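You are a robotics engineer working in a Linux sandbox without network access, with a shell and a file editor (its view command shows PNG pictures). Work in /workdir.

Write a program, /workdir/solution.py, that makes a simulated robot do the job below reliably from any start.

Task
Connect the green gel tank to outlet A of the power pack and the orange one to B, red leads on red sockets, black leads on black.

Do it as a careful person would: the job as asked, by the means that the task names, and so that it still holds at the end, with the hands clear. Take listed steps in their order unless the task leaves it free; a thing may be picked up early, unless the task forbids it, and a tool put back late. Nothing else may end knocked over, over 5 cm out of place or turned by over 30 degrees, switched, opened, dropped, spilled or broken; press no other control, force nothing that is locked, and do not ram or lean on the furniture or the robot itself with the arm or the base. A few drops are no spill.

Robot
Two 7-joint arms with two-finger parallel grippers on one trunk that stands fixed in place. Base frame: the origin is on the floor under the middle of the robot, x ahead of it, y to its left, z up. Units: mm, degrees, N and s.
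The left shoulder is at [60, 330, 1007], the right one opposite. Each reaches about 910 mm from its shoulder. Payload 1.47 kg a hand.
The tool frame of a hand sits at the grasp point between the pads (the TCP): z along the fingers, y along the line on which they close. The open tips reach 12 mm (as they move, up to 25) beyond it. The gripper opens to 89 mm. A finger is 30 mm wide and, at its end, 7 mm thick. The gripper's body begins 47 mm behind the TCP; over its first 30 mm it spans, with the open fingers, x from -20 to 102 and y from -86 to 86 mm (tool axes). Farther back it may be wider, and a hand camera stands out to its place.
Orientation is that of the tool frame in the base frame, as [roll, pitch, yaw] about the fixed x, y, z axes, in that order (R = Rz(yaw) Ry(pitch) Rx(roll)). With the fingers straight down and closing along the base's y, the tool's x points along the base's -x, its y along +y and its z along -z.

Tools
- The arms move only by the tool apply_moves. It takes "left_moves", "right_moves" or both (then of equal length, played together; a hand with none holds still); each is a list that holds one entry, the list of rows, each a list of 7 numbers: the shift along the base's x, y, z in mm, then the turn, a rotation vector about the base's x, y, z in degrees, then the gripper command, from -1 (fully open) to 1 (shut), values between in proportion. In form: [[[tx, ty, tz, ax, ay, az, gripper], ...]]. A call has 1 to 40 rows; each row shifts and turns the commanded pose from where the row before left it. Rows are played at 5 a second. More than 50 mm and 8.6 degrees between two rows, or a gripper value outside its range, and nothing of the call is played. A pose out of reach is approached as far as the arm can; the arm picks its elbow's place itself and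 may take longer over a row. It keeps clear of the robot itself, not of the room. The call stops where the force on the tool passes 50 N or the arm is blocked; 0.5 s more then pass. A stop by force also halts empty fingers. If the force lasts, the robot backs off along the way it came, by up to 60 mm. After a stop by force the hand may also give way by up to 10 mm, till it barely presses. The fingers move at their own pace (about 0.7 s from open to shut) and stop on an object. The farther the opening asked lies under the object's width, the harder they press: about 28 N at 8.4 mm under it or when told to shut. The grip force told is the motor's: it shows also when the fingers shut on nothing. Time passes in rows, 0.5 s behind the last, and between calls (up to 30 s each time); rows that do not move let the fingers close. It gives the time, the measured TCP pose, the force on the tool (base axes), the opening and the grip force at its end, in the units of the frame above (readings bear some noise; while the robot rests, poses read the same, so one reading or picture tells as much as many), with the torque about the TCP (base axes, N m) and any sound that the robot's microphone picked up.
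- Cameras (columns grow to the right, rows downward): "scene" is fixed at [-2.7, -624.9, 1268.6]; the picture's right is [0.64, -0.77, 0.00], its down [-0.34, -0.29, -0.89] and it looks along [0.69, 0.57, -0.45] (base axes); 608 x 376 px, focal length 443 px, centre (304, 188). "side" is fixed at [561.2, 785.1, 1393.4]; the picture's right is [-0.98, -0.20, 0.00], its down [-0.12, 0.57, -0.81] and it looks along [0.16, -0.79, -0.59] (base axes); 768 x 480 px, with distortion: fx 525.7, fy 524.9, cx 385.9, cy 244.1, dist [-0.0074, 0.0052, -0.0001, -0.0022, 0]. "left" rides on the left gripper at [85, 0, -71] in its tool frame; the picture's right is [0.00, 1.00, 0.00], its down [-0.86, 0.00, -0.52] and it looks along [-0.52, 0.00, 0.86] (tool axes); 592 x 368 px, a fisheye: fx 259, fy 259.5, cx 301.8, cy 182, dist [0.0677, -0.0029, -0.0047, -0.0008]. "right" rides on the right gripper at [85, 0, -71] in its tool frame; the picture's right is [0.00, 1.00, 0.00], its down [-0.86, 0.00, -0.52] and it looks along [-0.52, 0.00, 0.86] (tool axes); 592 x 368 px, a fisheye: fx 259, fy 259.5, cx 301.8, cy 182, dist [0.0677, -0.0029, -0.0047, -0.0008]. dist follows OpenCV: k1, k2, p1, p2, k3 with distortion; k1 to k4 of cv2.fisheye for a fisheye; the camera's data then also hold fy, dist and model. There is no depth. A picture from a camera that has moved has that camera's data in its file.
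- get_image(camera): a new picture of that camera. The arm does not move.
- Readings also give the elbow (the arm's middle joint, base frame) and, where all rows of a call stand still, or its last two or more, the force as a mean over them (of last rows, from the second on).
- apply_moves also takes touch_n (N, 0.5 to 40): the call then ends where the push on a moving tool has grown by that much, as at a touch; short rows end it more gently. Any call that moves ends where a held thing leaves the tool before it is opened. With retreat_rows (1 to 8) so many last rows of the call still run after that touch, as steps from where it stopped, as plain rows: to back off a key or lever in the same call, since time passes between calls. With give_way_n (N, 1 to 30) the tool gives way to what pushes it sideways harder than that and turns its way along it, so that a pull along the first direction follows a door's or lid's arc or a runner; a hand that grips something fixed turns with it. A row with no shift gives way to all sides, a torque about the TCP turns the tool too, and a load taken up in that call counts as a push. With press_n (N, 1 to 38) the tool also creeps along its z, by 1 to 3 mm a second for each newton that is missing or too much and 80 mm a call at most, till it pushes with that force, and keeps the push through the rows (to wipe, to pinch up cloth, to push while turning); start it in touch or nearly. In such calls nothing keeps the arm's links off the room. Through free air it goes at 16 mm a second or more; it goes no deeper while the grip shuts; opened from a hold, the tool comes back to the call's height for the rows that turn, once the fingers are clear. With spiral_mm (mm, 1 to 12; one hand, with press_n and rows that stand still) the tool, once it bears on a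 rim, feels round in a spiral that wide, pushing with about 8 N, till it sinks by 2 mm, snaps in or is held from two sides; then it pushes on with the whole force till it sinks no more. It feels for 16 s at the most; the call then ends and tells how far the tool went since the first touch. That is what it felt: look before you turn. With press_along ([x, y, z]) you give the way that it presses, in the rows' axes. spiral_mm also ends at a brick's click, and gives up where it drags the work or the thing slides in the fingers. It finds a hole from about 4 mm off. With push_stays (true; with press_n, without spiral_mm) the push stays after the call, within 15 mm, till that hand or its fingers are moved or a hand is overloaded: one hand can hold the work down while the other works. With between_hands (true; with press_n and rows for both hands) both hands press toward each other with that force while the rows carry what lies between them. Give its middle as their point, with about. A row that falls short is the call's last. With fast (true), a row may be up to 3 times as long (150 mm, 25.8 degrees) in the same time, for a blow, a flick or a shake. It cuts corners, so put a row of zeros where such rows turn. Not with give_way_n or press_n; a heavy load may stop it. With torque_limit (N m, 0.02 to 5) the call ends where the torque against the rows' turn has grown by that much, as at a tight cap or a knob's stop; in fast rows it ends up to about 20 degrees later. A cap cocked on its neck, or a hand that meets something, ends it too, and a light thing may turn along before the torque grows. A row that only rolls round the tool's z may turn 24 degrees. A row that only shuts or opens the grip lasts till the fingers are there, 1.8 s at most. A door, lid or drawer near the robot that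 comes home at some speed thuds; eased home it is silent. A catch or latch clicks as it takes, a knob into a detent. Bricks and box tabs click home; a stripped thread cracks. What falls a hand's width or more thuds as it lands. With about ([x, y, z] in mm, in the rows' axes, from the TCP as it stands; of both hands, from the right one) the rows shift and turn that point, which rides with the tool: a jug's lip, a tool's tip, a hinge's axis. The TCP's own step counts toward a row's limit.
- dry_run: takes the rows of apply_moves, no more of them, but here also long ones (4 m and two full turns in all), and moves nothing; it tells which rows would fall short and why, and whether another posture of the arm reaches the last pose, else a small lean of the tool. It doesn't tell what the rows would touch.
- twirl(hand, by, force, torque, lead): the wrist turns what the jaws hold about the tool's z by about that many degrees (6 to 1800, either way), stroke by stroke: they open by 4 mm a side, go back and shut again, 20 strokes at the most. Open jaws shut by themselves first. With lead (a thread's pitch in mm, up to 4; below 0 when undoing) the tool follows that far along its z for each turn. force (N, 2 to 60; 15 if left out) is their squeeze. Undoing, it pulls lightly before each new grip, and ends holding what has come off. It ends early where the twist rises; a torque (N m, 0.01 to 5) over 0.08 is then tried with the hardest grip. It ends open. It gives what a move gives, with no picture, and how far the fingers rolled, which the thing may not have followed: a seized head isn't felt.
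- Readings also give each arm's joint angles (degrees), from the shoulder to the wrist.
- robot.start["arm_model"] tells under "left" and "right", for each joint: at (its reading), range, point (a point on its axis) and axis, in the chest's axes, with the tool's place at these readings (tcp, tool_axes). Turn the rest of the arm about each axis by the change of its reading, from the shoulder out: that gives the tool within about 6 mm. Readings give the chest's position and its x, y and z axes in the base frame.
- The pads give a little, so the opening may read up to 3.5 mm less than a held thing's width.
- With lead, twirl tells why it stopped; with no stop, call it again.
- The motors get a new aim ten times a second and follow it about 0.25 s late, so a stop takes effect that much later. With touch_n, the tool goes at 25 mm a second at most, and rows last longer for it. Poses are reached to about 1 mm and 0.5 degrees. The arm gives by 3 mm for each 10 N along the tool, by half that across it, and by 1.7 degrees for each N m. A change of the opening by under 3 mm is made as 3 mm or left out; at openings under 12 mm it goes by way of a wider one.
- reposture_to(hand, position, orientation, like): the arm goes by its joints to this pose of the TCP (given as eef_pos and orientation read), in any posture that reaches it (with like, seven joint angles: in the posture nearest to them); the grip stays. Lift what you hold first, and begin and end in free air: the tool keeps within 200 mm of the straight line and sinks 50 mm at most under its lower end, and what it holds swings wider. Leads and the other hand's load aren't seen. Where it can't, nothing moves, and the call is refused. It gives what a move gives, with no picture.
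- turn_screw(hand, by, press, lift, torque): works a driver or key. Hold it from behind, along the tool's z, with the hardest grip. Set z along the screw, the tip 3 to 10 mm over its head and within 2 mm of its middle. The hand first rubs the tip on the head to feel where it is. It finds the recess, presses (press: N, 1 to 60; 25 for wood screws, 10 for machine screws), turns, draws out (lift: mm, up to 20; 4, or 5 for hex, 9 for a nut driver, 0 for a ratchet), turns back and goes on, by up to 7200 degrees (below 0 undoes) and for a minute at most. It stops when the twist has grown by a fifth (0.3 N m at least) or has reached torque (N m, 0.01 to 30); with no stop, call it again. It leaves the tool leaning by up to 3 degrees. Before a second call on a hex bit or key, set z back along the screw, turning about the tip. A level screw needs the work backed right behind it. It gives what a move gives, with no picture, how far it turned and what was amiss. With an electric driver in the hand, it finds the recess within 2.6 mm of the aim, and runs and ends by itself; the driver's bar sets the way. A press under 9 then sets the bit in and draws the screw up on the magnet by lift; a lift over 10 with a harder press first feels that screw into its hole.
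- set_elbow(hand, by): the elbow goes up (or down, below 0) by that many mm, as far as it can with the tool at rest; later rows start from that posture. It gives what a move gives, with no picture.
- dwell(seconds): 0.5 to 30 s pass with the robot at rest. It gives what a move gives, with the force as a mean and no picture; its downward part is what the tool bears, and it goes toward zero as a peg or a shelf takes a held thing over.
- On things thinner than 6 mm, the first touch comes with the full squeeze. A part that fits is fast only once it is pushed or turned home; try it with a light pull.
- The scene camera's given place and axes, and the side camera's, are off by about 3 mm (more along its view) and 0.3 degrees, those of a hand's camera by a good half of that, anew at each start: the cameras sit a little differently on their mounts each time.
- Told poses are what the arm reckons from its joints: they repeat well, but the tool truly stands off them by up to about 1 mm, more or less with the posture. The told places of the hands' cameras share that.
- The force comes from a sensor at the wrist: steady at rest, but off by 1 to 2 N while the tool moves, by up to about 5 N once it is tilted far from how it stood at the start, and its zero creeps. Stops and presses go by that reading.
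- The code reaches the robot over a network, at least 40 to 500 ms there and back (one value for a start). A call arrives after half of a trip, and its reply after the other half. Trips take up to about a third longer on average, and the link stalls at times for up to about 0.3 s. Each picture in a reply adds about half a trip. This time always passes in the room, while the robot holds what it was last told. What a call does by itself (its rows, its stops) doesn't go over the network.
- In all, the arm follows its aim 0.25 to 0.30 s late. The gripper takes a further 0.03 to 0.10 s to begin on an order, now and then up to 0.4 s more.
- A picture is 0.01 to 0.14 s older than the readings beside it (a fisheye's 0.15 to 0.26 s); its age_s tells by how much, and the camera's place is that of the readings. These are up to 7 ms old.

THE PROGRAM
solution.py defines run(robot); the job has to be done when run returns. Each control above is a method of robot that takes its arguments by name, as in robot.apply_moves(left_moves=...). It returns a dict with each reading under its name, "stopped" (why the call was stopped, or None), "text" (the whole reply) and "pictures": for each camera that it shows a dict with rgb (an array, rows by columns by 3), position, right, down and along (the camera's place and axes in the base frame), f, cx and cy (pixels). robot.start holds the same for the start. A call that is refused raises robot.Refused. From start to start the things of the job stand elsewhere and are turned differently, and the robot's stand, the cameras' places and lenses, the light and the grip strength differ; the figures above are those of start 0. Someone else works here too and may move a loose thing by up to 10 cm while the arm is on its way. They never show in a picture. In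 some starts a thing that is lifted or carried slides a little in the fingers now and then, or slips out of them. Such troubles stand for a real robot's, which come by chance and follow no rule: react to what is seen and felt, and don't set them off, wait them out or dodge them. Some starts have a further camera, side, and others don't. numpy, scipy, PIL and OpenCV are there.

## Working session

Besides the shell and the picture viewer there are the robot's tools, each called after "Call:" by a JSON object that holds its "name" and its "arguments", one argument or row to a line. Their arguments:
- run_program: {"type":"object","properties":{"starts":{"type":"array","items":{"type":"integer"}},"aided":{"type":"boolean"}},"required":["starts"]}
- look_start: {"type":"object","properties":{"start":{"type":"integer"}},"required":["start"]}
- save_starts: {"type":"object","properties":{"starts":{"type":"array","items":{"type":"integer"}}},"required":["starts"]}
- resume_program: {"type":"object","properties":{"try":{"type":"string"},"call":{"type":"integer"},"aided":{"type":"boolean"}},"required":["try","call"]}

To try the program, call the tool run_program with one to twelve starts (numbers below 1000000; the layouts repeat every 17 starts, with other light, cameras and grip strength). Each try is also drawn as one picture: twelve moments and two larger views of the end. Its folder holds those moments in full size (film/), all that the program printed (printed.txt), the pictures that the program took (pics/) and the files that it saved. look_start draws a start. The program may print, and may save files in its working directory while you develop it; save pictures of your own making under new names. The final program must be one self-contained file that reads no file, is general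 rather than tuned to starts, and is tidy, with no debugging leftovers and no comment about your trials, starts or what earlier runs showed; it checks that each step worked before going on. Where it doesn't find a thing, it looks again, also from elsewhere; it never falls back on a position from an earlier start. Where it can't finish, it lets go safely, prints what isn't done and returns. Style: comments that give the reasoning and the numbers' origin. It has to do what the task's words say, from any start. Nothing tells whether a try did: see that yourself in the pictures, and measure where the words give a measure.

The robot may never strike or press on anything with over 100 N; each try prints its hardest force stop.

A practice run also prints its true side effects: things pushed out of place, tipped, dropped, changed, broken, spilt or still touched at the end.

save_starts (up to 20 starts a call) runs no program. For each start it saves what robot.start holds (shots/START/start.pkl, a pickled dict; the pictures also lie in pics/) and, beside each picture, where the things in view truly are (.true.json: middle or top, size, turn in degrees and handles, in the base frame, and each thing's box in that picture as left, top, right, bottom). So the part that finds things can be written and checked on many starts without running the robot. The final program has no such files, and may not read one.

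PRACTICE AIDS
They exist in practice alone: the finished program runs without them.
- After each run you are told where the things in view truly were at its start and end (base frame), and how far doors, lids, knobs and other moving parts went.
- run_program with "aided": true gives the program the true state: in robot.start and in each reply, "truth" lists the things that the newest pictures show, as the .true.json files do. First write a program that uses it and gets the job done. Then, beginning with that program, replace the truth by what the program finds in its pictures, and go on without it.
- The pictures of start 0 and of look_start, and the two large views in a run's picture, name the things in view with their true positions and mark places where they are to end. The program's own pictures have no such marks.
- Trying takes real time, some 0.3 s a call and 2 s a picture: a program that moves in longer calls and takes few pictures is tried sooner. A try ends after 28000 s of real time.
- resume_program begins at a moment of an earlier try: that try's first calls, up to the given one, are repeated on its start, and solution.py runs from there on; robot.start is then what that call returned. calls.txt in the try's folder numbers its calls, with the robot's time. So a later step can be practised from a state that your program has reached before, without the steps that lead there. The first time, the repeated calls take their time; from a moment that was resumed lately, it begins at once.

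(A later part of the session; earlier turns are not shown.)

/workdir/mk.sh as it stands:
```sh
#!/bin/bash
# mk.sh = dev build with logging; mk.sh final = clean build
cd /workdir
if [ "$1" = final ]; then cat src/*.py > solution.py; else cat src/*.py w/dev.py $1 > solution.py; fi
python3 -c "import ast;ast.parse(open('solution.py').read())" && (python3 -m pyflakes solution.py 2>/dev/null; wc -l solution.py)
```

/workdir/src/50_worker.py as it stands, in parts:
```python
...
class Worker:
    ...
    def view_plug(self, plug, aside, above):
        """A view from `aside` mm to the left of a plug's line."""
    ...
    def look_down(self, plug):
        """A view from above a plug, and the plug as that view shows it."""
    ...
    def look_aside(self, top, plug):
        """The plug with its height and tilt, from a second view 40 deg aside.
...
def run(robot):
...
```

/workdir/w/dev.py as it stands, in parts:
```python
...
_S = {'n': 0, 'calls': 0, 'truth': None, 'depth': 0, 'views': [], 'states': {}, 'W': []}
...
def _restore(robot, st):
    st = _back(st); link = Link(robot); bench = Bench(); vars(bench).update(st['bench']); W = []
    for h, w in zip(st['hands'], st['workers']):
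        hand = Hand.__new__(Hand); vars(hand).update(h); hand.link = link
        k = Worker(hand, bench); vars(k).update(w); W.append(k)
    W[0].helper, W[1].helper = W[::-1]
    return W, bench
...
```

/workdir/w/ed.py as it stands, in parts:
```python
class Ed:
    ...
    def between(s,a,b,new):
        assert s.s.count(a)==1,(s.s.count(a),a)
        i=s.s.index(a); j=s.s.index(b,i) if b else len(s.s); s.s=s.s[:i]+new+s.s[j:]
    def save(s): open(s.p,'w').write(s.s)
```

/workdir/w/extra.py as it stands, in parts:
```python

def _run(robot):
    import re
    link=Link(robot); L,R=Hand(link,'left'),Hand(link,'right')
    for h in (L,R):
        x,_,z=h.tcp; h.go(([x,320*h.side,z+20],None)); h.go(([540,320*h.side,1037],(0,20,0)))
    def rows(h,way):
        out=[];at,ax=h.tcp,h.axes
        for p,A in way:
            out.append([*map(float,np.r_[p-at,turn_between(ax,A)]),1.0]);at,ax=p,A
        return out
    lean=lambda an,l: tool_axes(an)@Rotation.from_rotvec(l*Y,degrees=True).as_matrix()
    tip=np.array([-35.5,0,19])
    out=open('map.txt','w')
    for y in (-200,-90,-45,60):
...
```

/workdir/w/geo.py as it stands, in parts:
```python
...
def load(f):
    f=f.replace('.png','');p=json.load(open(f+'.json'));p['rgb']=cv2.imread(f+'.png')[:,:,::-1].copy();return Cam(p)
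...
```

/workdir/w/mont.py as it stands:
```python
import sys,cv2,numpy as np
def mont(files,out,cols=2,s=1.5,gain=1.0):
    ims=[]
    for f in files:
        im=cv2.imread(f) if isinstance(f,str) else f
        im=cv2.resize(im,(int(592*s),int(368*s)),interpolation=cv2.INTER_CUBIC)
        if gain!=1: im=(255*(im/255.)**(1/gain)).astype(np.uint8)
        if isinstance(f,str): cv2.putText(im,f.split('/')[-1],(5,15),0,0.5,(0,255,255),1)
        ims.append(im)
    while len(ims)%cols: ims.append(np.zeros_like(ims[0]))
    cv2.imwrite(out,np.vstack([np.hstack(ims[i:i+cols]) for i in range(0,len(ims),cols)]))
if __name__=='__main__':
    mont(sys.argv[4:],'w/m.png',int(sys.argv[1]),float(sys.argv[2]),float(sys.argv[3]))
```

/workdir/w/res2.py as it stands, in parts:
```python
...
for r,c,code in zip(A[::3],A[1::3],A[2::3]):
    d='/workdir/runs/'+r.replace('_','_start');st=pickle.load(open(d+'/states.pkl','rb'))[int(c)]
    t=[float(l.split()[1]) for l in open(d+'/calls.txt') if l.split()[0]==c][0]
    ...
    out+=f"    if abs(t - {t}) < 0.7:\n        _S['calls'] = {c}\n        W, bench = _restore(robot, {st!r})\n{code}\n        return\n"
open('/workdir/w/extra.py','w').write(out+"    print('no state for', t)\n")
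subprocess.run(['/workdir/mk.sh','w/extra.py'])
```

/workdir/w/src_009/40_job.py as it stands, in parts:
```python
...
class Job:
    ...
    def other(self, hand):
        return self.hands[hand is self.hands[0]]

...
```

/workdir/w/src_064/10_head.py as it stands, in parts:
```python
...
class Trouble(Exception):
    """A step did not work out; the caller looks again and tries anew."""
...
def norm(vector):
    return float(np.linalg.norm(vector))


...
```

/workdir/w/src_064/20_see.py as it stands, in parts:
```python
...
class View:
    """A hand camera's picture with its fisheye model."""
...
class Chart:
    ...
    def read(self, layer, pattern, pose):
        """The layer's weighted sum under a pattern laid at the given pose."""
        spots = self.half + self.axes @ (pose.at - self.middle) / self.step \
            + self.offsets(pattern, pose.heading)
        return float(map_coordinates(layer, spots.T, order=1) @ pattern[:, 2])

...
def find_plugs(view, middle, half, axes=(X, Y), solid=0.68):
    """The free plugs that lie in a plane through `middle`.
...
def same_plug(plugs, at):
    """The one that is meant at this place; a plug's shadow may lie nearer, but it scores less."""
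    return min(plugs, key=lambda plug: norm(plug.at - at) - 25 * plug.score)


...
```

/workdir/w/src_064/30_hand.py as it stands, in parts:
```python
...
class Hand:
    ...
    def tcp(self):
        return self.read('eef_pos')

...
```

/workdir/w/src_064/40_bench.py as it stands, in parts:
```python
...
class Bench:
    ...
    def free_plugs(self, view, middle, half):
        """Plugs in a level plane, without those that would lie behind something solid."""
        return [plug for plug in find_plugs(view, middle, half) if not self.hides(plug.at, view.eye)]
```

```bash
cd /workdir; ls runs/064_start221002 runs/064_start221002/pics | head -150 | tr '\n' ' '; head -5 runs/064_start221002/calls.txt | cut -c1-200
```

```text
runs/064_start221002: calls.txt film film.png pics printed.txt solution.py  runs/064_start221002/pics: 000_left.json 000_left.png 000_right.json 000_right.png 000_scene.json 000_scene.png 000_side.json 000_side.png 007_left.json 007_left.png 008_right.json 008_right.png 011_left.json 011_left.png 014_right.json 014_right.png 019_left.json 019_left.png 020_right.json 020_right.png 021_right.json 021_right.png 027_left.json 027_left.png 028_left.json 028_left.png 031_left.json 031_left.png 034_left.json 034_left.png 043_left.json 043_left.png 047_left.json 047_left.png 056_left.json 056_left.png 085_left.json 085_left.png 088_left.json 088_left.png 090_left.json 090_left.png 102_left.json 102_left.png 112_right.json 112_right.png 116_left.json 116_left.png 152_left.json 152_left.png 154_left.json 154_left.png 156_left.json 156_left.png 164_left.json 164_left.png 168_left.json 168_left.png 175_left.json 175_left.png 199_left.json 199_left.png 202_left.json 202_left.png 204_left.json 204_left.png 207_left.json 207_left.png 210_left.json 210_left.png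 219_left.json 219_left.png 221_left.json 221_left.png 225_left.json 225_left.png 227_left.json 227_left.png 230_left.json 230_left.png 232_left.json 232_left.png 237_left.json 237_left.png 240_left.json 240_left.png 242_left.json 242_left.png 245_left.json 245_left.png 247_left.json 247_left.png 250_left.json 250_left.png 254_left.json 254_left.png 256_left.json 256_left.png 258_left.json 258_left.png 261_left.json 261_left.png 264_left.json 264_left.png 266_left.json 266_left.png 269_left.json 269_left.png 272_left.json 272_left.png 274_left.json 274_left.png 276_left.json 276_left.png 280_left.json 280_left.png 284_left.json 284_left.png 286_left.json 286_left.png 288_left.json 288_left.png 291_left.json 291_left.png 294_left.json 294_left.png 297_left.json 297_left.png 299_left.json 299_left.png 302_left.json 302_left.png 304_left.json 304_left.png 307_left.json 307_left.png 310_left.json 310_left.png 313_left.json 313_left.png 315_left.json 1 1.4 s apply_moves
2 3.8 s apply_moves
3 9.8 s apply_moves
4 15.8 s apply_moves
5 15.9 s get_image
```

View /workdir/runs/064_start221002/film.png

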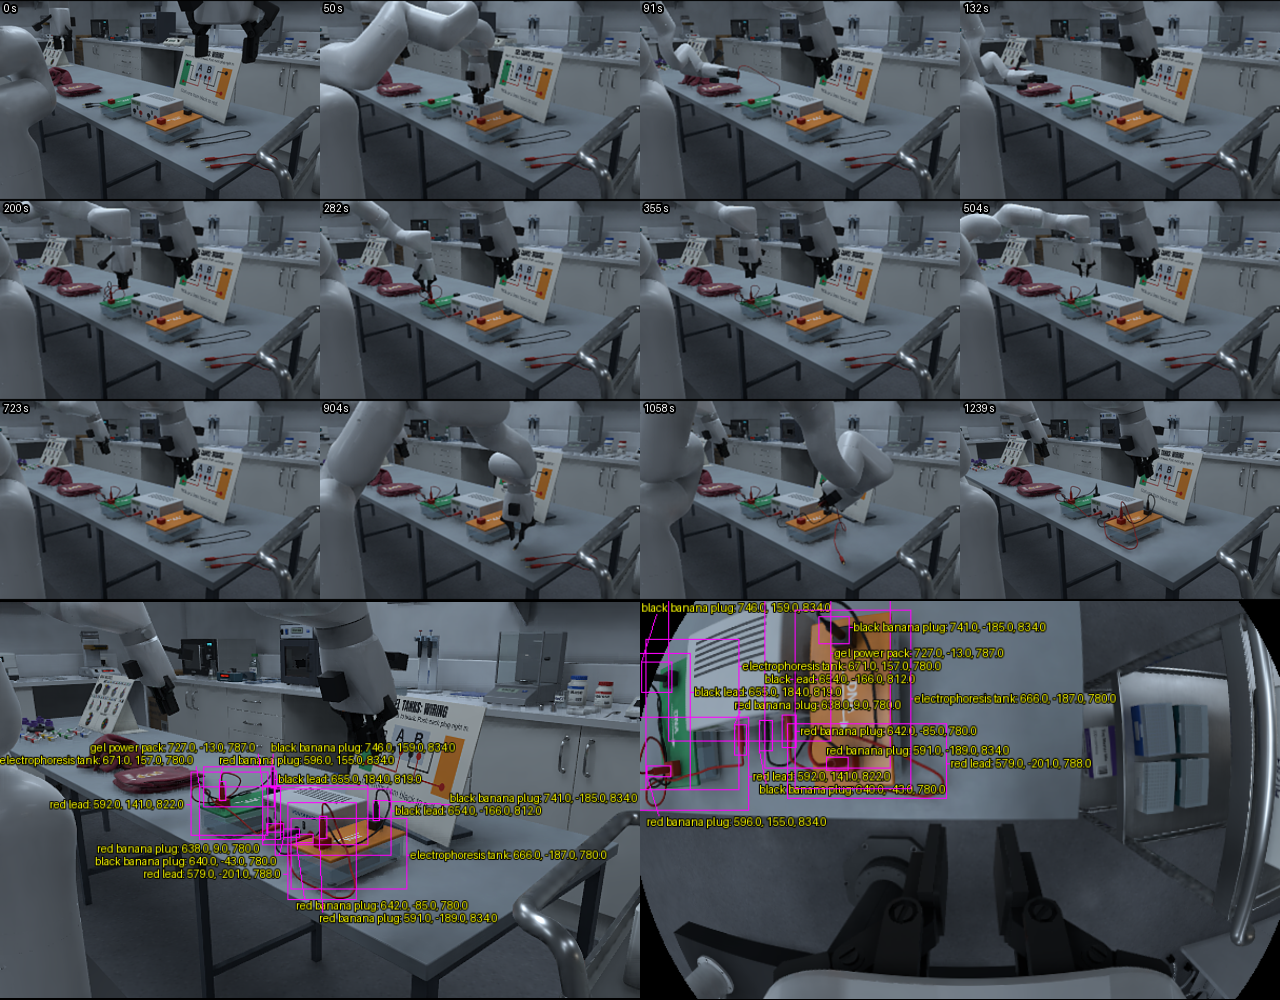

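```bash
cd /workdir && cat > w/pm.py <<'EOF'
import sys,cv2
sys.path.insert(0,'/workdir/w')
from mont import mont
ims=[]
for n in sys.argv[4].split(','):
    import glob
    f=glob.glob(f'/workdir/runs/{sys.argv[3].replace("_","_start")}/pics/{int(n):03d}_*.png')[0]
    im=cv2.imread(f);cv2.putText(im,n,(5,15),0,0.5,(0,255,255),1);ims.append(im)
mont(ims,'/workdir/w/m.png',int(sys.argv[1]),float(sys.argv[2]),1.3)
EOF
python3 w/pm.py 3 1.0 064_221002 152,154,156,164,168,175,199,202,204,207,210,219
```

```text
(no output)
```

View /workdir/w/m.png

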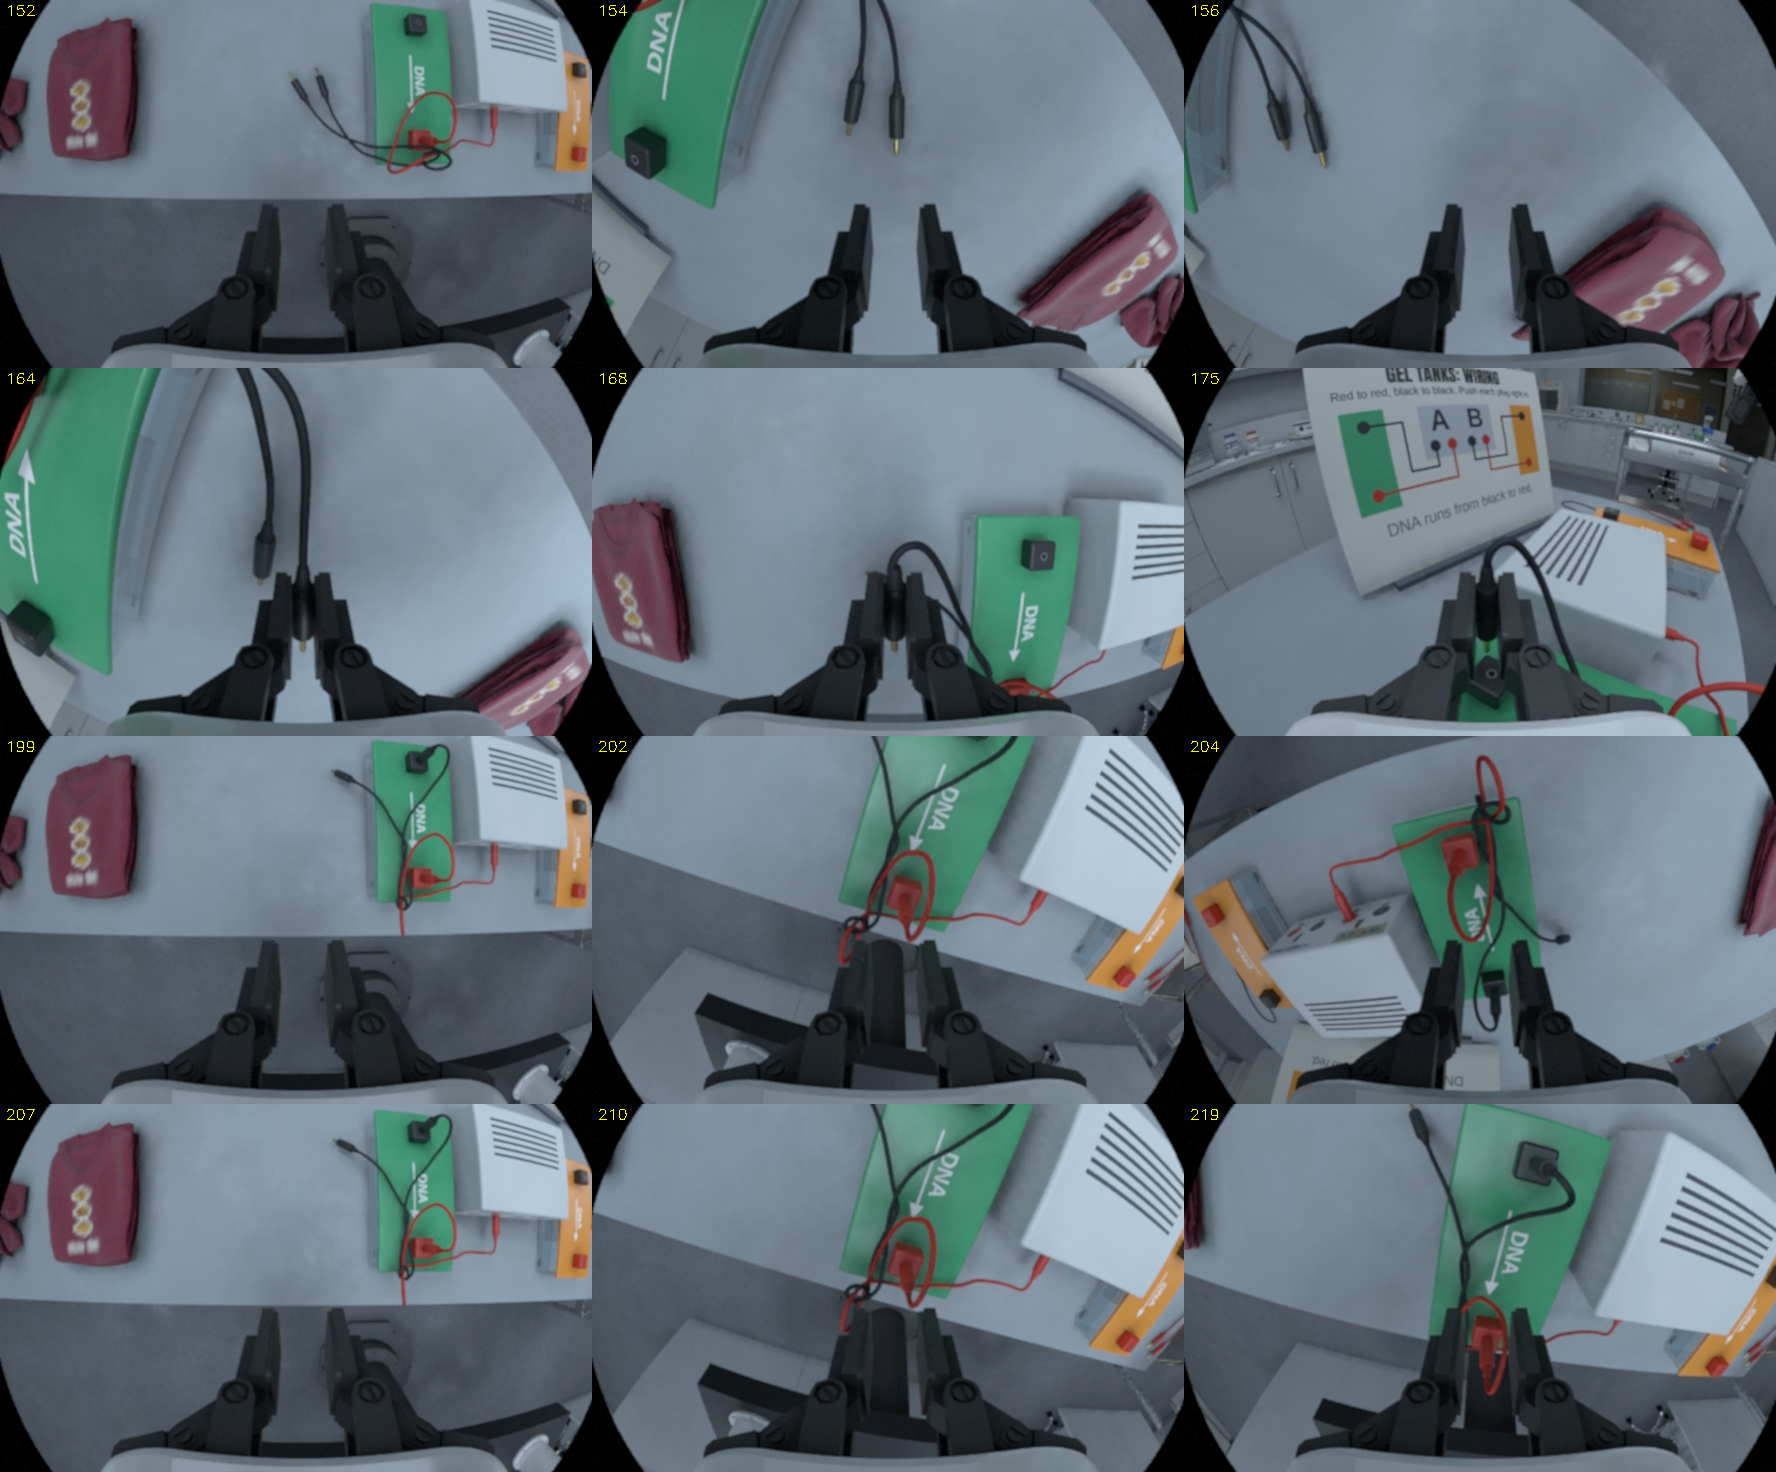

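```bash
cd /workdir && cat > w/o2.py <<'EOF'
import sys,json,glob,pickle
src='/workdir/src/'
exec(''.join(open(src+f).read() for f in ('10_head.py','20_see.py','30_hand.py','40_bench.py')))
np.set_printoptions(precision=1,suppress=True,linewidth=200)
def mount_of(s,h):
    p=s['pictures'][h];R=Rotation.from_euler('xyz',s[h+'_orientation'],degrees=True).as_matrix()
    return R.T@(p['position']-np.array(s[h+'_eef_pos'])),R.T@np.column_stack([p[k] for k in('right','down','along')])
S=pickle.load(open('/workdir/shots/2/start.pkl','rb'))
def V(n,run='064_start221002',w=22):
    f=glob.glob(f'/workdir/runs/{run}/pics/{n:03d}_*.png')[0];p=json.load(open(f[:-4]+'.json'));p['rgb']=cv2.imread(f)[:,:,::-1]
    return View(p,mount_of(S,'left' if 'left' in f else 'right'),np.zeros(3),w)
if __name__=='__main__':
  for n in (199,207,210,219,221,225,227,230,232,237,240,242,245,247,250):
    v=V(n);print(n,v.tcp)
    for h in (0,14,62):
        P=find_plugs(v,np.array([v.tcp[0]+120,v.tcp[1],746.+h]),(260,330))
        print('   ',h,[(p.at[:2].round().tolist(),round(p.heading),p.colour[0],round(p.score,2)) for p in P if p.colour=='black'])
EOF
python3 w/o2.py
```

```text
199 [ 553.   305.5 1030.2]
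    0 [([632.0, 149.0], 18, 'b', 0.69), ([641.0, 151.0], 22, 'b', 0.46)]
    14 [([631.0, 155.0], 18, 'b', 0.71), ([641.0, 157.0], 22, 'b', 0.51)]
    62 [([630.0, 176.0], 20, 'b', 0.71), ([609.0, 175.0], 1, 'b', 0.61), ([596.0, 167.0], -173, 'b', 0.46)]
207 [ 554.3  307.2 1029.9]
    0 [([631.0, 150.0], 17, 'b', 0.71), ([641.0, 152.0], 23, 'b', 0.51)]
    14 [([631.0, 156.0], 18, 'b', 0.71), ([640.0, 158.0], 22, 'b', 0.52)]
    62 [([630.0, 177.0], 19, 'b', 0.72), ([604.0, 176.0], 0, 'b', 0.61)]
210 [604.8 168.6 942.3]
    0 [([610.0, 172.0], 11, 'b', 0.53), ([622.0, 175.0], 22, 'b', 0.48)]
    14 [([626.0, 176.0], 22, 'b', 0.5)]
    62 [([597.0, 177.0], 171, 'b', 0.5), ([639.0, 181.0], 22, 'b', 0.45)]
219 [669.6 172.8 922. ]
    0 [([590.0, 177.0], 18, 'b', 0.57), ([756.0, 255.0], -147, 'b', 0.56)]
    14 [([600.0, 178.0], 17, 'b', 0.53), ([755.0, 251.0], -147, 'b', 0.55)]
    62 [([641.0, 182.0], 16, 'b', 0.5), ([752.0, 238.0], -147, 'b', 0.42)]
221 [612.2 174.3 943. ]
    0 [([532.0, 184.0], 178, 'b', 0.44), ([533.0, 167.0], 97, 'b', 0.43)]
    14 [([599.0, 178.0], -11, 'b', 0.64), ([541.0, 169.0], 97, 'b', 0.44), ([550.0, 166.0], 165, 'b', 0.41)]
    62 [([618.0, 181.0], -9, 'b', 0.65), ([562.0, 189.0], 170, 'b', 0.41)]
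225 [ 552.9  306.5 1029.7]
    0 [([647.0, 158.0], 18, 'b', 0.56), ([616.0, 159.0], -8, 'b', 0.54), ([603.0, 143.0], -160, 'b', 0.46)]
    14 [([647.0, 163.0], 18, 'b', 0.57), ([616.0, 164.0], -8, 'b', 0.56)]
    62 [([644.0, 183.0], 18, 'b', 0.54), ([616.0, 182.0], -9, 'b', 0.53), ([604.0, 169.0], -163, 'b', 0.45)]
227 [ 693.5  346.9 1030.6]
    0 [([615.0, 148.0], 19, 'b', 0.46), ([586.0, 151.0], -6, 'b', 0.44), ([758.0, 249.0], -128, 'b', 0.67)]
    14 [([621.0, 155.0], 18, 'b', 0.48), ([757.0, 252.0], -128, 'b', 0.66)]
    62 [([640.0, 181.0], 18, 'b', 0.53), ([755.0, 263.0], -128, 'b', 0.56)]
230 [ 522.5  406.5 1030.1]
    0 [([625.0, 137.0], 9, 'b', 0.49), ([643.0, 136.0], 20, 'b', 0.46), ([617.0, 140.0], -5, 'b', 0.45), ([765.0, 246.0], -105, 'b', 0.47)]
    14 [([616.0, 150.0], -6, 'b', 0.47), ([624.0, 147.0], 9, 'b', 0.47), ([645.0, 147.0], 20, 'b', 0.44), ([609.0, 131.0], -159, 'b', 0.4), ([758.0, 252.0], -105, 'b', 0.48)]
    62 [([603.0, 167.0], -162, 'b', 0.5), ([642.0, 181.0], 18, 'b', 0.5), ([734.0, 271.0], -105, 'b', 0.45)]
232 [ 563.   136.4 1030.2]
    0 [([605.0, 187.0], -181, 'b', 0.45), ([578.0, 182.0], 167, 'b', 0.41)]
    14 [([606.0, 185.0], -181, 'b', 0.46)]
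    62 [([611.0, 182.0], -11, 'b', 0.63), ([622.0, 182.0], -9, 'b', 0.58), ([584.0, 177.0], 159, 'b', 0.4)]
237 [761.5 267.8 860.6]
    0 []
    14 []
    62 []
240 [ 551.8  306.1 1031. ]
    0 [([647.0, 158.0], 18, 'b', 0.57), ([614.0, 160.0], -8, 'b', 0.53)]
    14 [([646.0, 163.0], 18, 'b', 0.56), ([614.0, 165.0], -8, 'b', 0.53)]
    62 [([643.0, 183.0], 17, 'b', 0.56), ([612.0, 183.0], -6, 'b', 0.52), ([603.0, 169.0], -162, 'b', 0.48)]
242 [ 693.   345.9 1030.6]
    0 [([758.0, 249.0], -128, 'b', 0.66)]
    14 [([758.0, 252.0], -128, 'b', 0.65)]
    62 [([640.0, 181.0], 16, 'b', 0.53), ([755.0, 263.0], -128, 'b', 0.56)]
245 [ 521.6  405.7 1029.5]
    0 [([610.0, 122.0], -158, 'b', 0.46), ([629.0, 139.0], 12, 'b', 0.45), ([578.0, 129.0], 40, 'b', 0.42), ([764.0, 247.0], -104, 'b', 0.48)]
    14 [([608.0, 132.0], -158, 'b', 0.49), ([620.0, 147.0], 154, 'b', 0.45), ([757.0, 253.0], -104, 'b', 0.48)]
    62 [([602.0, 168.0], -161, 'b', 0.51), ([641.0, 182.0], 19, 'b', 0.49), ([609.0, 184.0], -6, 'b', 0.44), ([733.0, 272.0], -105, 'b', 0.45)]
247 [ 563.   136.8 1030.2]
    0 [([605.0, 188.0], 175, 'b', 0.55), ([566.0, 188.0], -83, 'b', 0.41), ([583.0, 184.0], 158, 'b', 0.41)]
    14 [([605.0, 189.0], -10, 'b', 0.59), ([583.0, 183.0], 158, 'b', 0.42), ([630.0, 188.0], 162, 'b', 0.4), ([568.0, 186.0], -83, 'b', 0.4)]
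    62 [([609.0, 182.0], -11, 'b', 0.67), ([623.0, 183.0], -9, 'b', 0.56), ([578.0, 178.0], -74, 'b', 0.42)]
250 [761.3 268.1 860.2]
    0 []
    14 []
    62 []
```

```bash
cd /workdir && python3 w/pm.py 3 1.0 064_221002 227,230,237,219,242,250
```

```text
(no output)
```

View /workdir/w/m.png

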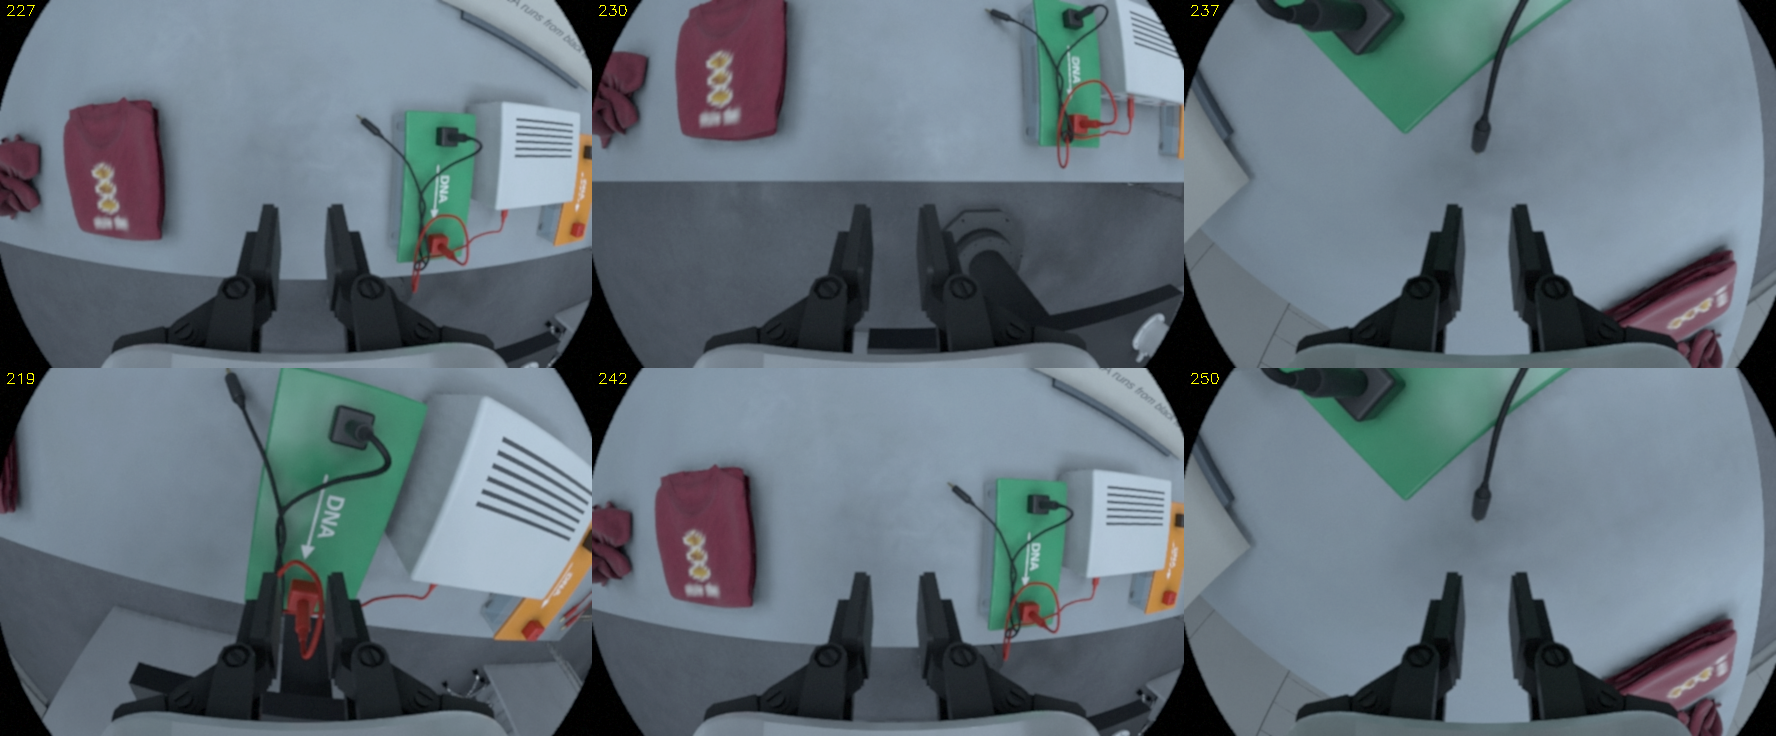

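```bash
cd /workdir && cat > w/e1.py <<'EOF'
import sys;sys.path.insert(0,'w')
from ed import Ed
e=Ed('50_worker.py')
e.between('''    def look_down(self, plug):''','''    def look_aside(''','''    def look_down(self, plug, again=True):
        """A view from above a plug, and the plug as that view shows it.

        A plug that hangs by its cable hides its pin from that side, so the hand then turns round."""
        for turn in (0, 180):
            top = self.view_plug(plug._replace(heading=plug.heading + turn), 0, 115)
            seen = [other for other in self.bench.free_plugs(top, plug.at, (130, 130))
                    if other.colour == plug.colour]
            if seen:
                found = same_plug(seen, plug.at)
                off_centre = norm(found.at - plug.at) > 25
                return self.look_down(found, again=False) if again and off_centre else (top, found)
        raise Trouble('the plug is not where it was seen')

''')
e.save()
EOF
python3 w/e1.py; sed -n 193,199p runs/064_start221002/calls.txt
cat > w/res3.py <<'EOF'
# res3.py DONOR_RUN DONOR_CALL RUN CALL 'code': resume a try that has no logged state, with the state of another on its layout
import sys,pickle,subprocess
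dn,dc,r,c,code=sys.argv[1:]
st=pickle.load(open('/workdir/runs/'+dn.replace('_','_start')+'/states.pkl','rb'))[int(dc)]
code='\n'.join('    '+l for l in code.split('\n'))
open('/workdir/w/extra.py','w').write(f"\ndef _run(robot):\n    _S['calls'] = {c}\n    W, bench = _restore(robot, {st!r})\n{code}\n")
subprocess.run(['/workdir/mk.sh','w/extra.py'])
EOF
python3 w/res3.py 063_204002 194 064_221002 196 "for w in W:
    w.hand.chest = np.array(robot.start['chest position'], float); w.hand.shoulder = w.hand.chest + w.hand.model['point'][0]
for w in W: w.check_camera()
print(bench.seated, bench.pack, bench.tanks, [w.hand.camera_shift for w in W])
s=Socket('green','black',True)
for _ in range(2):
    if s not in bench.seated: W[0].connect(s)
print(s in bench.seated)"
```

```text
193 423.3 s get_image
194 433.6 s apply_moves
195 433.6 s get_image
196 443.2 s apply_moves
197 444.9 s reposture_to
198 449.8 s apply_moves
199 449.9 s get_image
1687 solution.py
```

Call:
{"name": "resume_program", "arguments": {
  "try": "064_start221002",
  "call": 196,
  "aided": true
}}

```text
start 221002: the program ran to its end; ended at 743 s after 126 calls; force stops 0; side effects: none; picture: runs/065_start221002/film.png
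truly, at the start (base frame, mm): red lead middle [787.0, 304.0, 743.0]; red banana plug middle [637.0, 260.0, 746.0], turned -83.0 degrees; red banana plug middle [636.0, 300.0, 746.0], turned -87.0 degrees; black lead middle [728.0, 312.0, 744.0]; black banana plug middle [575.0, 343.0, 746.0], turned -112.0 degrees; black banana plug middle [593.0, 387.0, 746.0], turned -110.0 degrees; black lead middle [777.0, -348.0, 742.0]; black banana plug middle [640.0, -276.0, 746.0], turned -109.0 degrees; black banana plug middle [625.0, -318.0, 746.0], turned -109.0 degrees; red lead middle [710.0, -502.0, 727.0]; red banana plug middle [588.0, -416.0, 746.0], turned -121.0 degrees; red banana plug middle [565.0, -455.0, 746.0], turned -121.0 degrees; electrophoresis tank middle [671.0, 157.0, 780.0], turned -179.0 degrees; foam box middle [595.0, -812.0, 892.0], turned -176.0 degrees; chilled aluminium block middle [595.0, -812.0, 880.0], turned -176.0 degrees; bottle cap middle [489.0, -1004.0, 984.0], turned 114.0 degrees
truly, at the end (base frame, mm): red lead middle [608.0, 119.0, 840.0]; red banana plug middle [596.0, 155.0, 834.0], turned -162.0 degrees; red banana plug middle [638.0, 10.0, 780.0], turned 92.0 degrees; black lead middle [626.0, 133.0, 855.0]; black banana plug middle [745.0, 159.0, 834.0], turned 11.0 degrees; black banana plug middle [636.0, 51.0, 780.0], turned 92.0 degrees; black lead middle [777.0, -348.0, 742.0]; black banana plug middle [640.0, -276.0, 746.0], turned -109.0 degrees; black banana plug middle [625.0, -318.0, 746.0], turned -109.0 degrees; red lead middle [710.0, -502.0, 727.0]; red banana plug middle [588.0, -416.0, 746.0], turned -121.0 degrees; red banana plug middle [565.0, -455.0, 746.0], turned -121.0 degrees; electrophoresis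 tank middle [671.0, 157.0, 780.0], turned -179.0 degrees; electrophoresis tank middle [666.0, -187.0, 780.0], turned -179.0 degrees; gel power pack middle [727.0, -13.0, 787.0], turned -88.0 degrees
{Socket(tank='green', colour='red', on_pack=False), Socket(tank='green', colour='black', on_pack=False), Socket(tank='green', colour='red', on_pack=True)} Pose(at=array([728. , -15.4, 833.7]), heading=2.2536982893314024) {'green': Pose(at=array([671.7, 158.9, 801.7]), heading=-179.87258790795346), 'orange': Pose(at=array([ 667. , -187.2,  802.6]), heading=-178.40820883547315)} [array([-2.4, -0.4, -0. ]), array([ 0.6, -1.6, -0. ])]
black socket of outlet A: the plug sits badly in the fingers
True
```

```bash
cd /workdir; grep -v "^ *m[0-9]\|^ *v[0-9]\|find_tank\|find_pack\|find_camera" runs/065_start221002/log.txt | cut -c1-210 | head -90; python3 - <<'EOF'
import re,numpy as np
F=[(np.linalg.norm(np.array(m.group(2).split(),float)),m.group(1)) for l in open('/workdir/runs/065_start221002/log.txt') if (m:=re.search(r'(m\d+ l).* F \[([^\]]*)\]',l))]
print(sorted(F)[-12:])
EOF
```

```text
= unwind left [ 553.  304.6 1029.7] (0 20 0) -> None
> connect left (green black True) call 203
 > spot_plug left black call 203
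  = find_plugs v3 [673. 303.7 745.7] (260 330) -> (([590.5 99.7 745.7] 87.08 red 0.69 0.00 0) ([562.1 162.1 745.7] -176.41 red 0.59 0.17 0) ([612.2 160.4 745.7] -7.21 black 0.55 0.04 0) ([644.2 158.7 745.7] 17.
  = find_plugs v3 [673. 303.7 807.7] (260 330) -> (([593. 137.7 807.7] 88.22 red 0.71 0.05 0) ([568. 185.2 807.7] -176.74 red 0.56 0.14 0) ([642.7 183.2 807.7] 19.03 black 0.55 0.02 0) ([613.7 182.9 807.7] -8.0
  = find_plugs v3 [673. 303.7 839.7] (260 330) -> (([596.9 156.5 839.7] 82.57 red 0.63 0.20 0) ([577. 196.3 839.7] -179.64 black 0.57 0.17 0) ([618.9 195.4 839.7] -0.82 black 0.57 0.05 0) ([639.5 196. 839.7] 18
  = find_plugs v4 [812.2 343.9 745.7] (260 330) -> (([586. 152.2 745.7] -5.75 black 0.50 0.05 0) ([606.9 148.7 745.7] 18.36 black 0.48 0.02 0) ([755.3 249.4 745.7] -128.39 black 0.67 0.00 0))
  = find_plugs v4 [812.2 343.9 807.7] (260 330) -> (([578.2 132.7 807.7] 59.95 red 0.55 0.01 0) ([568.8 121.1 807.7] -145.97 red 0.51 0.09 0) ([637.5 181.5 807.7] 17.53 black 0.49 0.00 0) ([585.7 142.9 807.7] 2
  = find_plugs v4 [812.2 343.9 839.7] (260 330) -> (([595.6 155.2 839.7] 60.26 red 0.50 0.15 0) ([573.2 197.4 839.7] -170.83 black 0.48 0.32 0) ([650.1 198.6 839.7] 17.67 black 0.48 0.00 0) ([751.1 270.8 839.7]
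  = find_plugs v5 [643.5 403.2 745.7] (260 330) -> (([600.1 84.4 745.7] 95.78 red 0.63 0.00 0) ([620.4 138.7 745.7] 5.51 black 0.50 0.00 0) ([761.8 247.6 745.7] -105.43 black 0.49 0.01 0))
  = find_plugs v5 [643.5 403.2 807.7] (260 330) -> (([596.6 135. 807.7] 80.01 red 0.63 0.07 0) ([639.2 182.7 807.7] 19.02 black 0.56 0.01 0) ([599.5 168.5 807.7] -161.18 black 0.52 0.18 0) ([606.7 184.7 807.7] 
  = find_plugs v5 [643.5 403.2 839.7] (260 330) -> (([595.1 167.6 839.7] 78.90 red 0.59 0.24 0) ([635.2 205.6 839.7] 19.59 black 0.59 0.01 0) ([615.1 205.2 839.7] 4.15 black 0.55 0.01 0) ([604.9 206.4 839.7] -5
  = find_plugs v6 [681.9 133.3 745.7] (260 330) -> (([616.1 191.5 745.7] -13.00 red 0.64 0.05 0) ([599.9 185.2 745.7] 21.73 black 0.49 0.05 0) ([566.5 188.5 745.7] 85.32 black 0.41 0.27 0) ([559.6 199.1 745.7] 
  = find_plugs v6 [681.9 133.3 807.7] (260 330) -> (([606.8 182.4 807.7] -11.03 black 0.64 0.02 0) ([620.9 182.8 807.7] -8.01 black 0.59 0.02 0) ([574. 180.3 807.7] 87.51 black 0.41 0.23 0))
  = find_plugs v6 [681.9 133.3 839.7] (260 330) -> (([609.4 177.2 839.7] -11.44 black 0.66 0.07 0) ([621.6 178. 839.7] -7.18 black 0.57 0.02 0) ([582.1 147.5 839.7] 92.31 black 0.53 0.27 0) ([580.6 171. 839.7] 
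 < spot_plug ([755.3 249.4 745.7] -128.39 black 0.67 0.00 0)
 > pick_up left ([755.3 249.4 745.7] -128.39 black 0.67 0.00 0) call 211
  > look_down left ([755.3 249.4 745.7] -128.39 black 0.67 0.00 0) call 211
   = find_plugs v7 [755.3 249.4 745.7] (130 130) -> ()
   = find_plugs v8 [755.3 249.4 745.7] (130 130) -> (([751.9 249.8 745.7] -135.46 black 0.93 0.00 0))
  < look_down (v8 ([751.9 249.8 745.7] -135.46 black 0.93 0.00 0))
  > look_aside left v8 ([751.9 249.8 745.7] -135.46 black 0.93 0.00 0) call 215
   = fit_plug (v8 v9) ([751.9 249.8 745.7] -135.46 black 0.93 0.00 0) -> ([755.5 254.8 759.9] -136.58 black 0.93 0.00 41.48)
  < look_aside ([755.6 254.9 760.4] -136.58 black 0.93 0.00 41.48)
  > grasp left ([755.6 254.9 760.4] -136.58 black 0.93 0.00 41.48) call 217
   > straddle left [749.5 252. 767.7] (-136.58 0 16) call 217
     held truth centre in tool [-5.9 -0.6 7.8] tilt 52
   = find_tip v10 [-35.5  0.  8.8] 9 -> (0.00 [-41.7 -1.8  8.8] 2.50)
  < grasp False
  !! pick_up Trouble('the plug sits badly in the fingers') at 224 
 > recover left black call 224
  > lay_out left black call 224
   = haul left ([730.7 250. 909.7] None) ([607.4 308.1 929.7] (0 0.00 16.00)) ([550.5 306.7 949.7] (0 20 0)) -> True
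     held truth centre in tool [-4. -0.8 9. ] tilt 30
   = find_plugs v11 [669.7 306.2 745.7] (260 330) -> (([635.2 110.2 745.7] 147.14 red 0.58 0.19 0) ([620.6 115. 745.7] 149.09 red 0.56 0.22 0) ([589.  35.6 745.7] -71.78 red 0.51 0.04 0) ([567.  59.8 745.7] -11
   = bare_spot left v11 black -> [617.1 323.3 742.7]
   = haul left ([747.1 323.3 839.7] (0 0 0)) -> False
  > let_go left call 236
 > spot_plug left black call 241
  = find_plugs v12 [670.1 306.2 745.7] (260 330) -> (([694.7 282.5 745.7] -18.11 black 1.11 0.00 0) ([586.6 85.4 745.7] -67.33 red 0.57 0.08 0) ([588.2 100.2 745.7] 103.46 red 0.57 0.28 0) ([619.5 165.4 745.7] 
 < spot_plug ([694.7 282.5 745.7] -18.11 black 1.11 0.00 0)
 > pick_up left ([694.7 282.5 745.7] -18.11 black 1.11 0.00 0) call 242
  > look_down left ([694.7 282.5 745.7] -18.11 black 1.11 0.00 0) call 242
   = find_plugs v13 [694.7 282.5 745.7] (130 130) -> (([692.9 282.6 745.7] -18.51 black 1.04 0.00 0))
  < look_down (v13 ([692.9 282.6 745.7] -18.51 black 1.04 0.00 0))
  > look_aside left v13 ([692.9 282.6 745.7] -18.51 black 1.04 0.00 0) call 244
   = fit_plug (v13 v14) ([692.9 282.6 745.7] -18.51 black 1.04 0.00 0) -> ([694. 282.2 746.1] -18.53 black 1.04 0.00 -4.35)
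  < look_aside ([693.9 282.3 745.7] -18.53 black 1.04 0.00 0)
  > grasp left ([693.9 282.3 745.7] -18.53 black 1.04 0.00 0) call 246
   > straddle left [700. 280.2 764.7] (-18.53 0 0) call 246
     held truth centre in tool [-3.9 -1.5 18.4] tilt 90
   = find_tip v15 [-35.5  0.  19.6] 9 -> (0.13 [-37.2 -0.7 19.6] 10.25)
  < grasp True
 > lift_off left call 253
  = haul left ([744.1 276.3 849.7] None) -> True
 > carry_to_pack left (green black True) call 254
  > hoist left 120 130 370 call 254
   = haul left ([784.3 292.6 939.7] (0 10 0)) ([ 784.3 292.6 1109.7] (0 25 0)) -> False
  < hoist False
  > hoist left 150 -70 370 call 263
   = haul left ([820.  93.6 939.7] (0 30 0)) ([ 820.  93.6 1109.7] (0 40 0)) -> False
  < hoist False
  > hoist left 30 -120 370 call 272
   = haul left ([701.5 40.1 939.7] (0 5 0)) ([ 701.5  40.1 1109.7] (0 20 0)) -> False
  < hoist False
  > hoist left -150 130 370 call 278
   = haul left ([514.4 284.9 939.7] (0 0 0)) ([ 514.4 284.9 1109.7] (0 0 0)) -> True
  < hoist True
  = haul left ([ 575.9 231.6 1079.7] (0 0 0)) -> True
  = haul left ([ 575.9 231.6 1059.7] (-133.15 0 0)) ([554.6 50.6 929.7] (-177.53 0 0)) -> True
 > plug_in left (green black True) call 287
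  > approach left (green black True) call 287
     held truth centre in tool [-6.1 -0.2 18.8] tilt 90
   = find_tip v17 [-37.2 -0.7 19.6] 16 -> (0.13 [-37.  -0.7 19.6] 9.75)
   = find_hole v17 [647.2 48. 781.7] [1. 0. 0.] -> (0.47 [647.1 51.3 781.7] black)
  < approach (v17 [647.1 51.3 781.7])
  > enter left v17 [647.1 51.3 781.7] [1. 0. 0.] call 293
  < enter [651.9 51.6 778.7]
  > hold_pack right (green black True) call 299
  > push_home left [651.9 51.6 778.7] [1. 0. 0.] call 304
  < push_home True
  > release_pack right call 315
 > withdraw left (green black True) call 319
  = haul left ([626.3 49.8 939.7] None) -> True
real 770.79
[(np.float64(1.9621416870348585), 'm315 l'), (np.float64(2.1118712081942874), 'm262 l'), (np.float64(2.202271554554524), 'm261 l'), (np.float64(2.816025568065745), 'm299 l'), (np.float64(4.189272013130682), 'm305 l'), (np.float64(4.78539444560216), 'm306 l'), (np.float64(7.118286310622804), 'm307 l'), (np.float64(7.826237921249263), 'm308 l'), (np.float64(10.208329931972223), 'm309 l'), (np.float64(10.959470790143108), 'm310 l'), (np.float64(13.315404612703288), 'm311 l'), (np.float64(17.187786361250826), 'm312 l')]
```

View /workdir/runs/065_start221002/film.png

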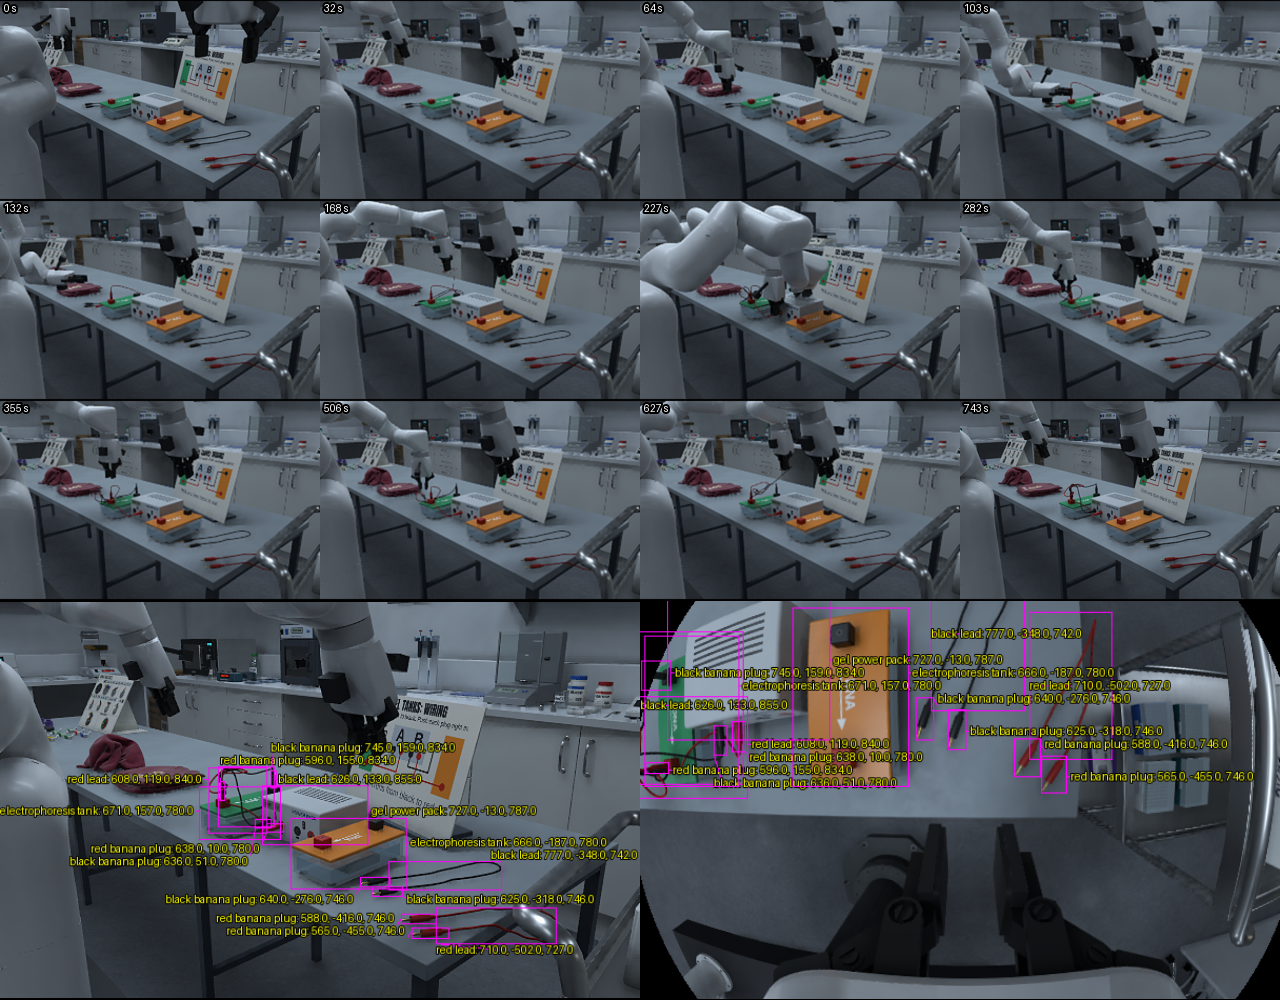

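```bash
cd /workdir && ./mk.sh final && awk 'length>110{print FILENAME":"FNR": "$0}' src/*.py; python3 - <<'EOF'
import ast,re
s=open('/workdir/solution.py').read();t=ast.parse(s)
names={n.name for n in ast.walk(t) if isinstance(n,(ast.FunctionDef,ast.ClassDef))}|{x.id for n in ast.walk(t) if isinstance(n,ast.Assign) for g in n.targets for x in ast.walk(g) if isinstance(x,ast.Name) and x.id.isupper()}|{(a.asname or a.name) for n in ast.walk(t) if isinstance(n,(ast.Import,ast.ImportFrom)) for a in n.names}
print('used once only:',[n for n in names if len(re.findall(r'\b'+n+r'\b',s))<2])
print([l.strip() for l in s.split('\n') if re.search(r'#.*\b(start \d|trial|run \d|debug|TODO|layout)',l,re.I)])
print([l.strip() for l in s.split('\n') if 'print(' in l])
EOF
```

```text
1573 solution.py
src/50_worker.py:315:             hand.go((hand.within_reach(at + 10 * way + 110 * UP, angles), angles), (at + 5 * UP, None), step=20)
src/50_worker.py:465:         return self.hand.haul(*(self.hand.reaching(self.beside(ahead, aside, height)) for height in (200, top)))
used once only: ['run']
[]
["print(f'{describe(socket)}: {trouble}')", "print(f'{describe(socket)}: {trouble}')", "print(f'While clearing the {self.hand.name} hand: {trouble}')", "print(f'Stopped: {trouble}.')", "print('Not done: ' + '; '.join(missing) + '.' if missing else 'All eight plugs are in.')"]
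```

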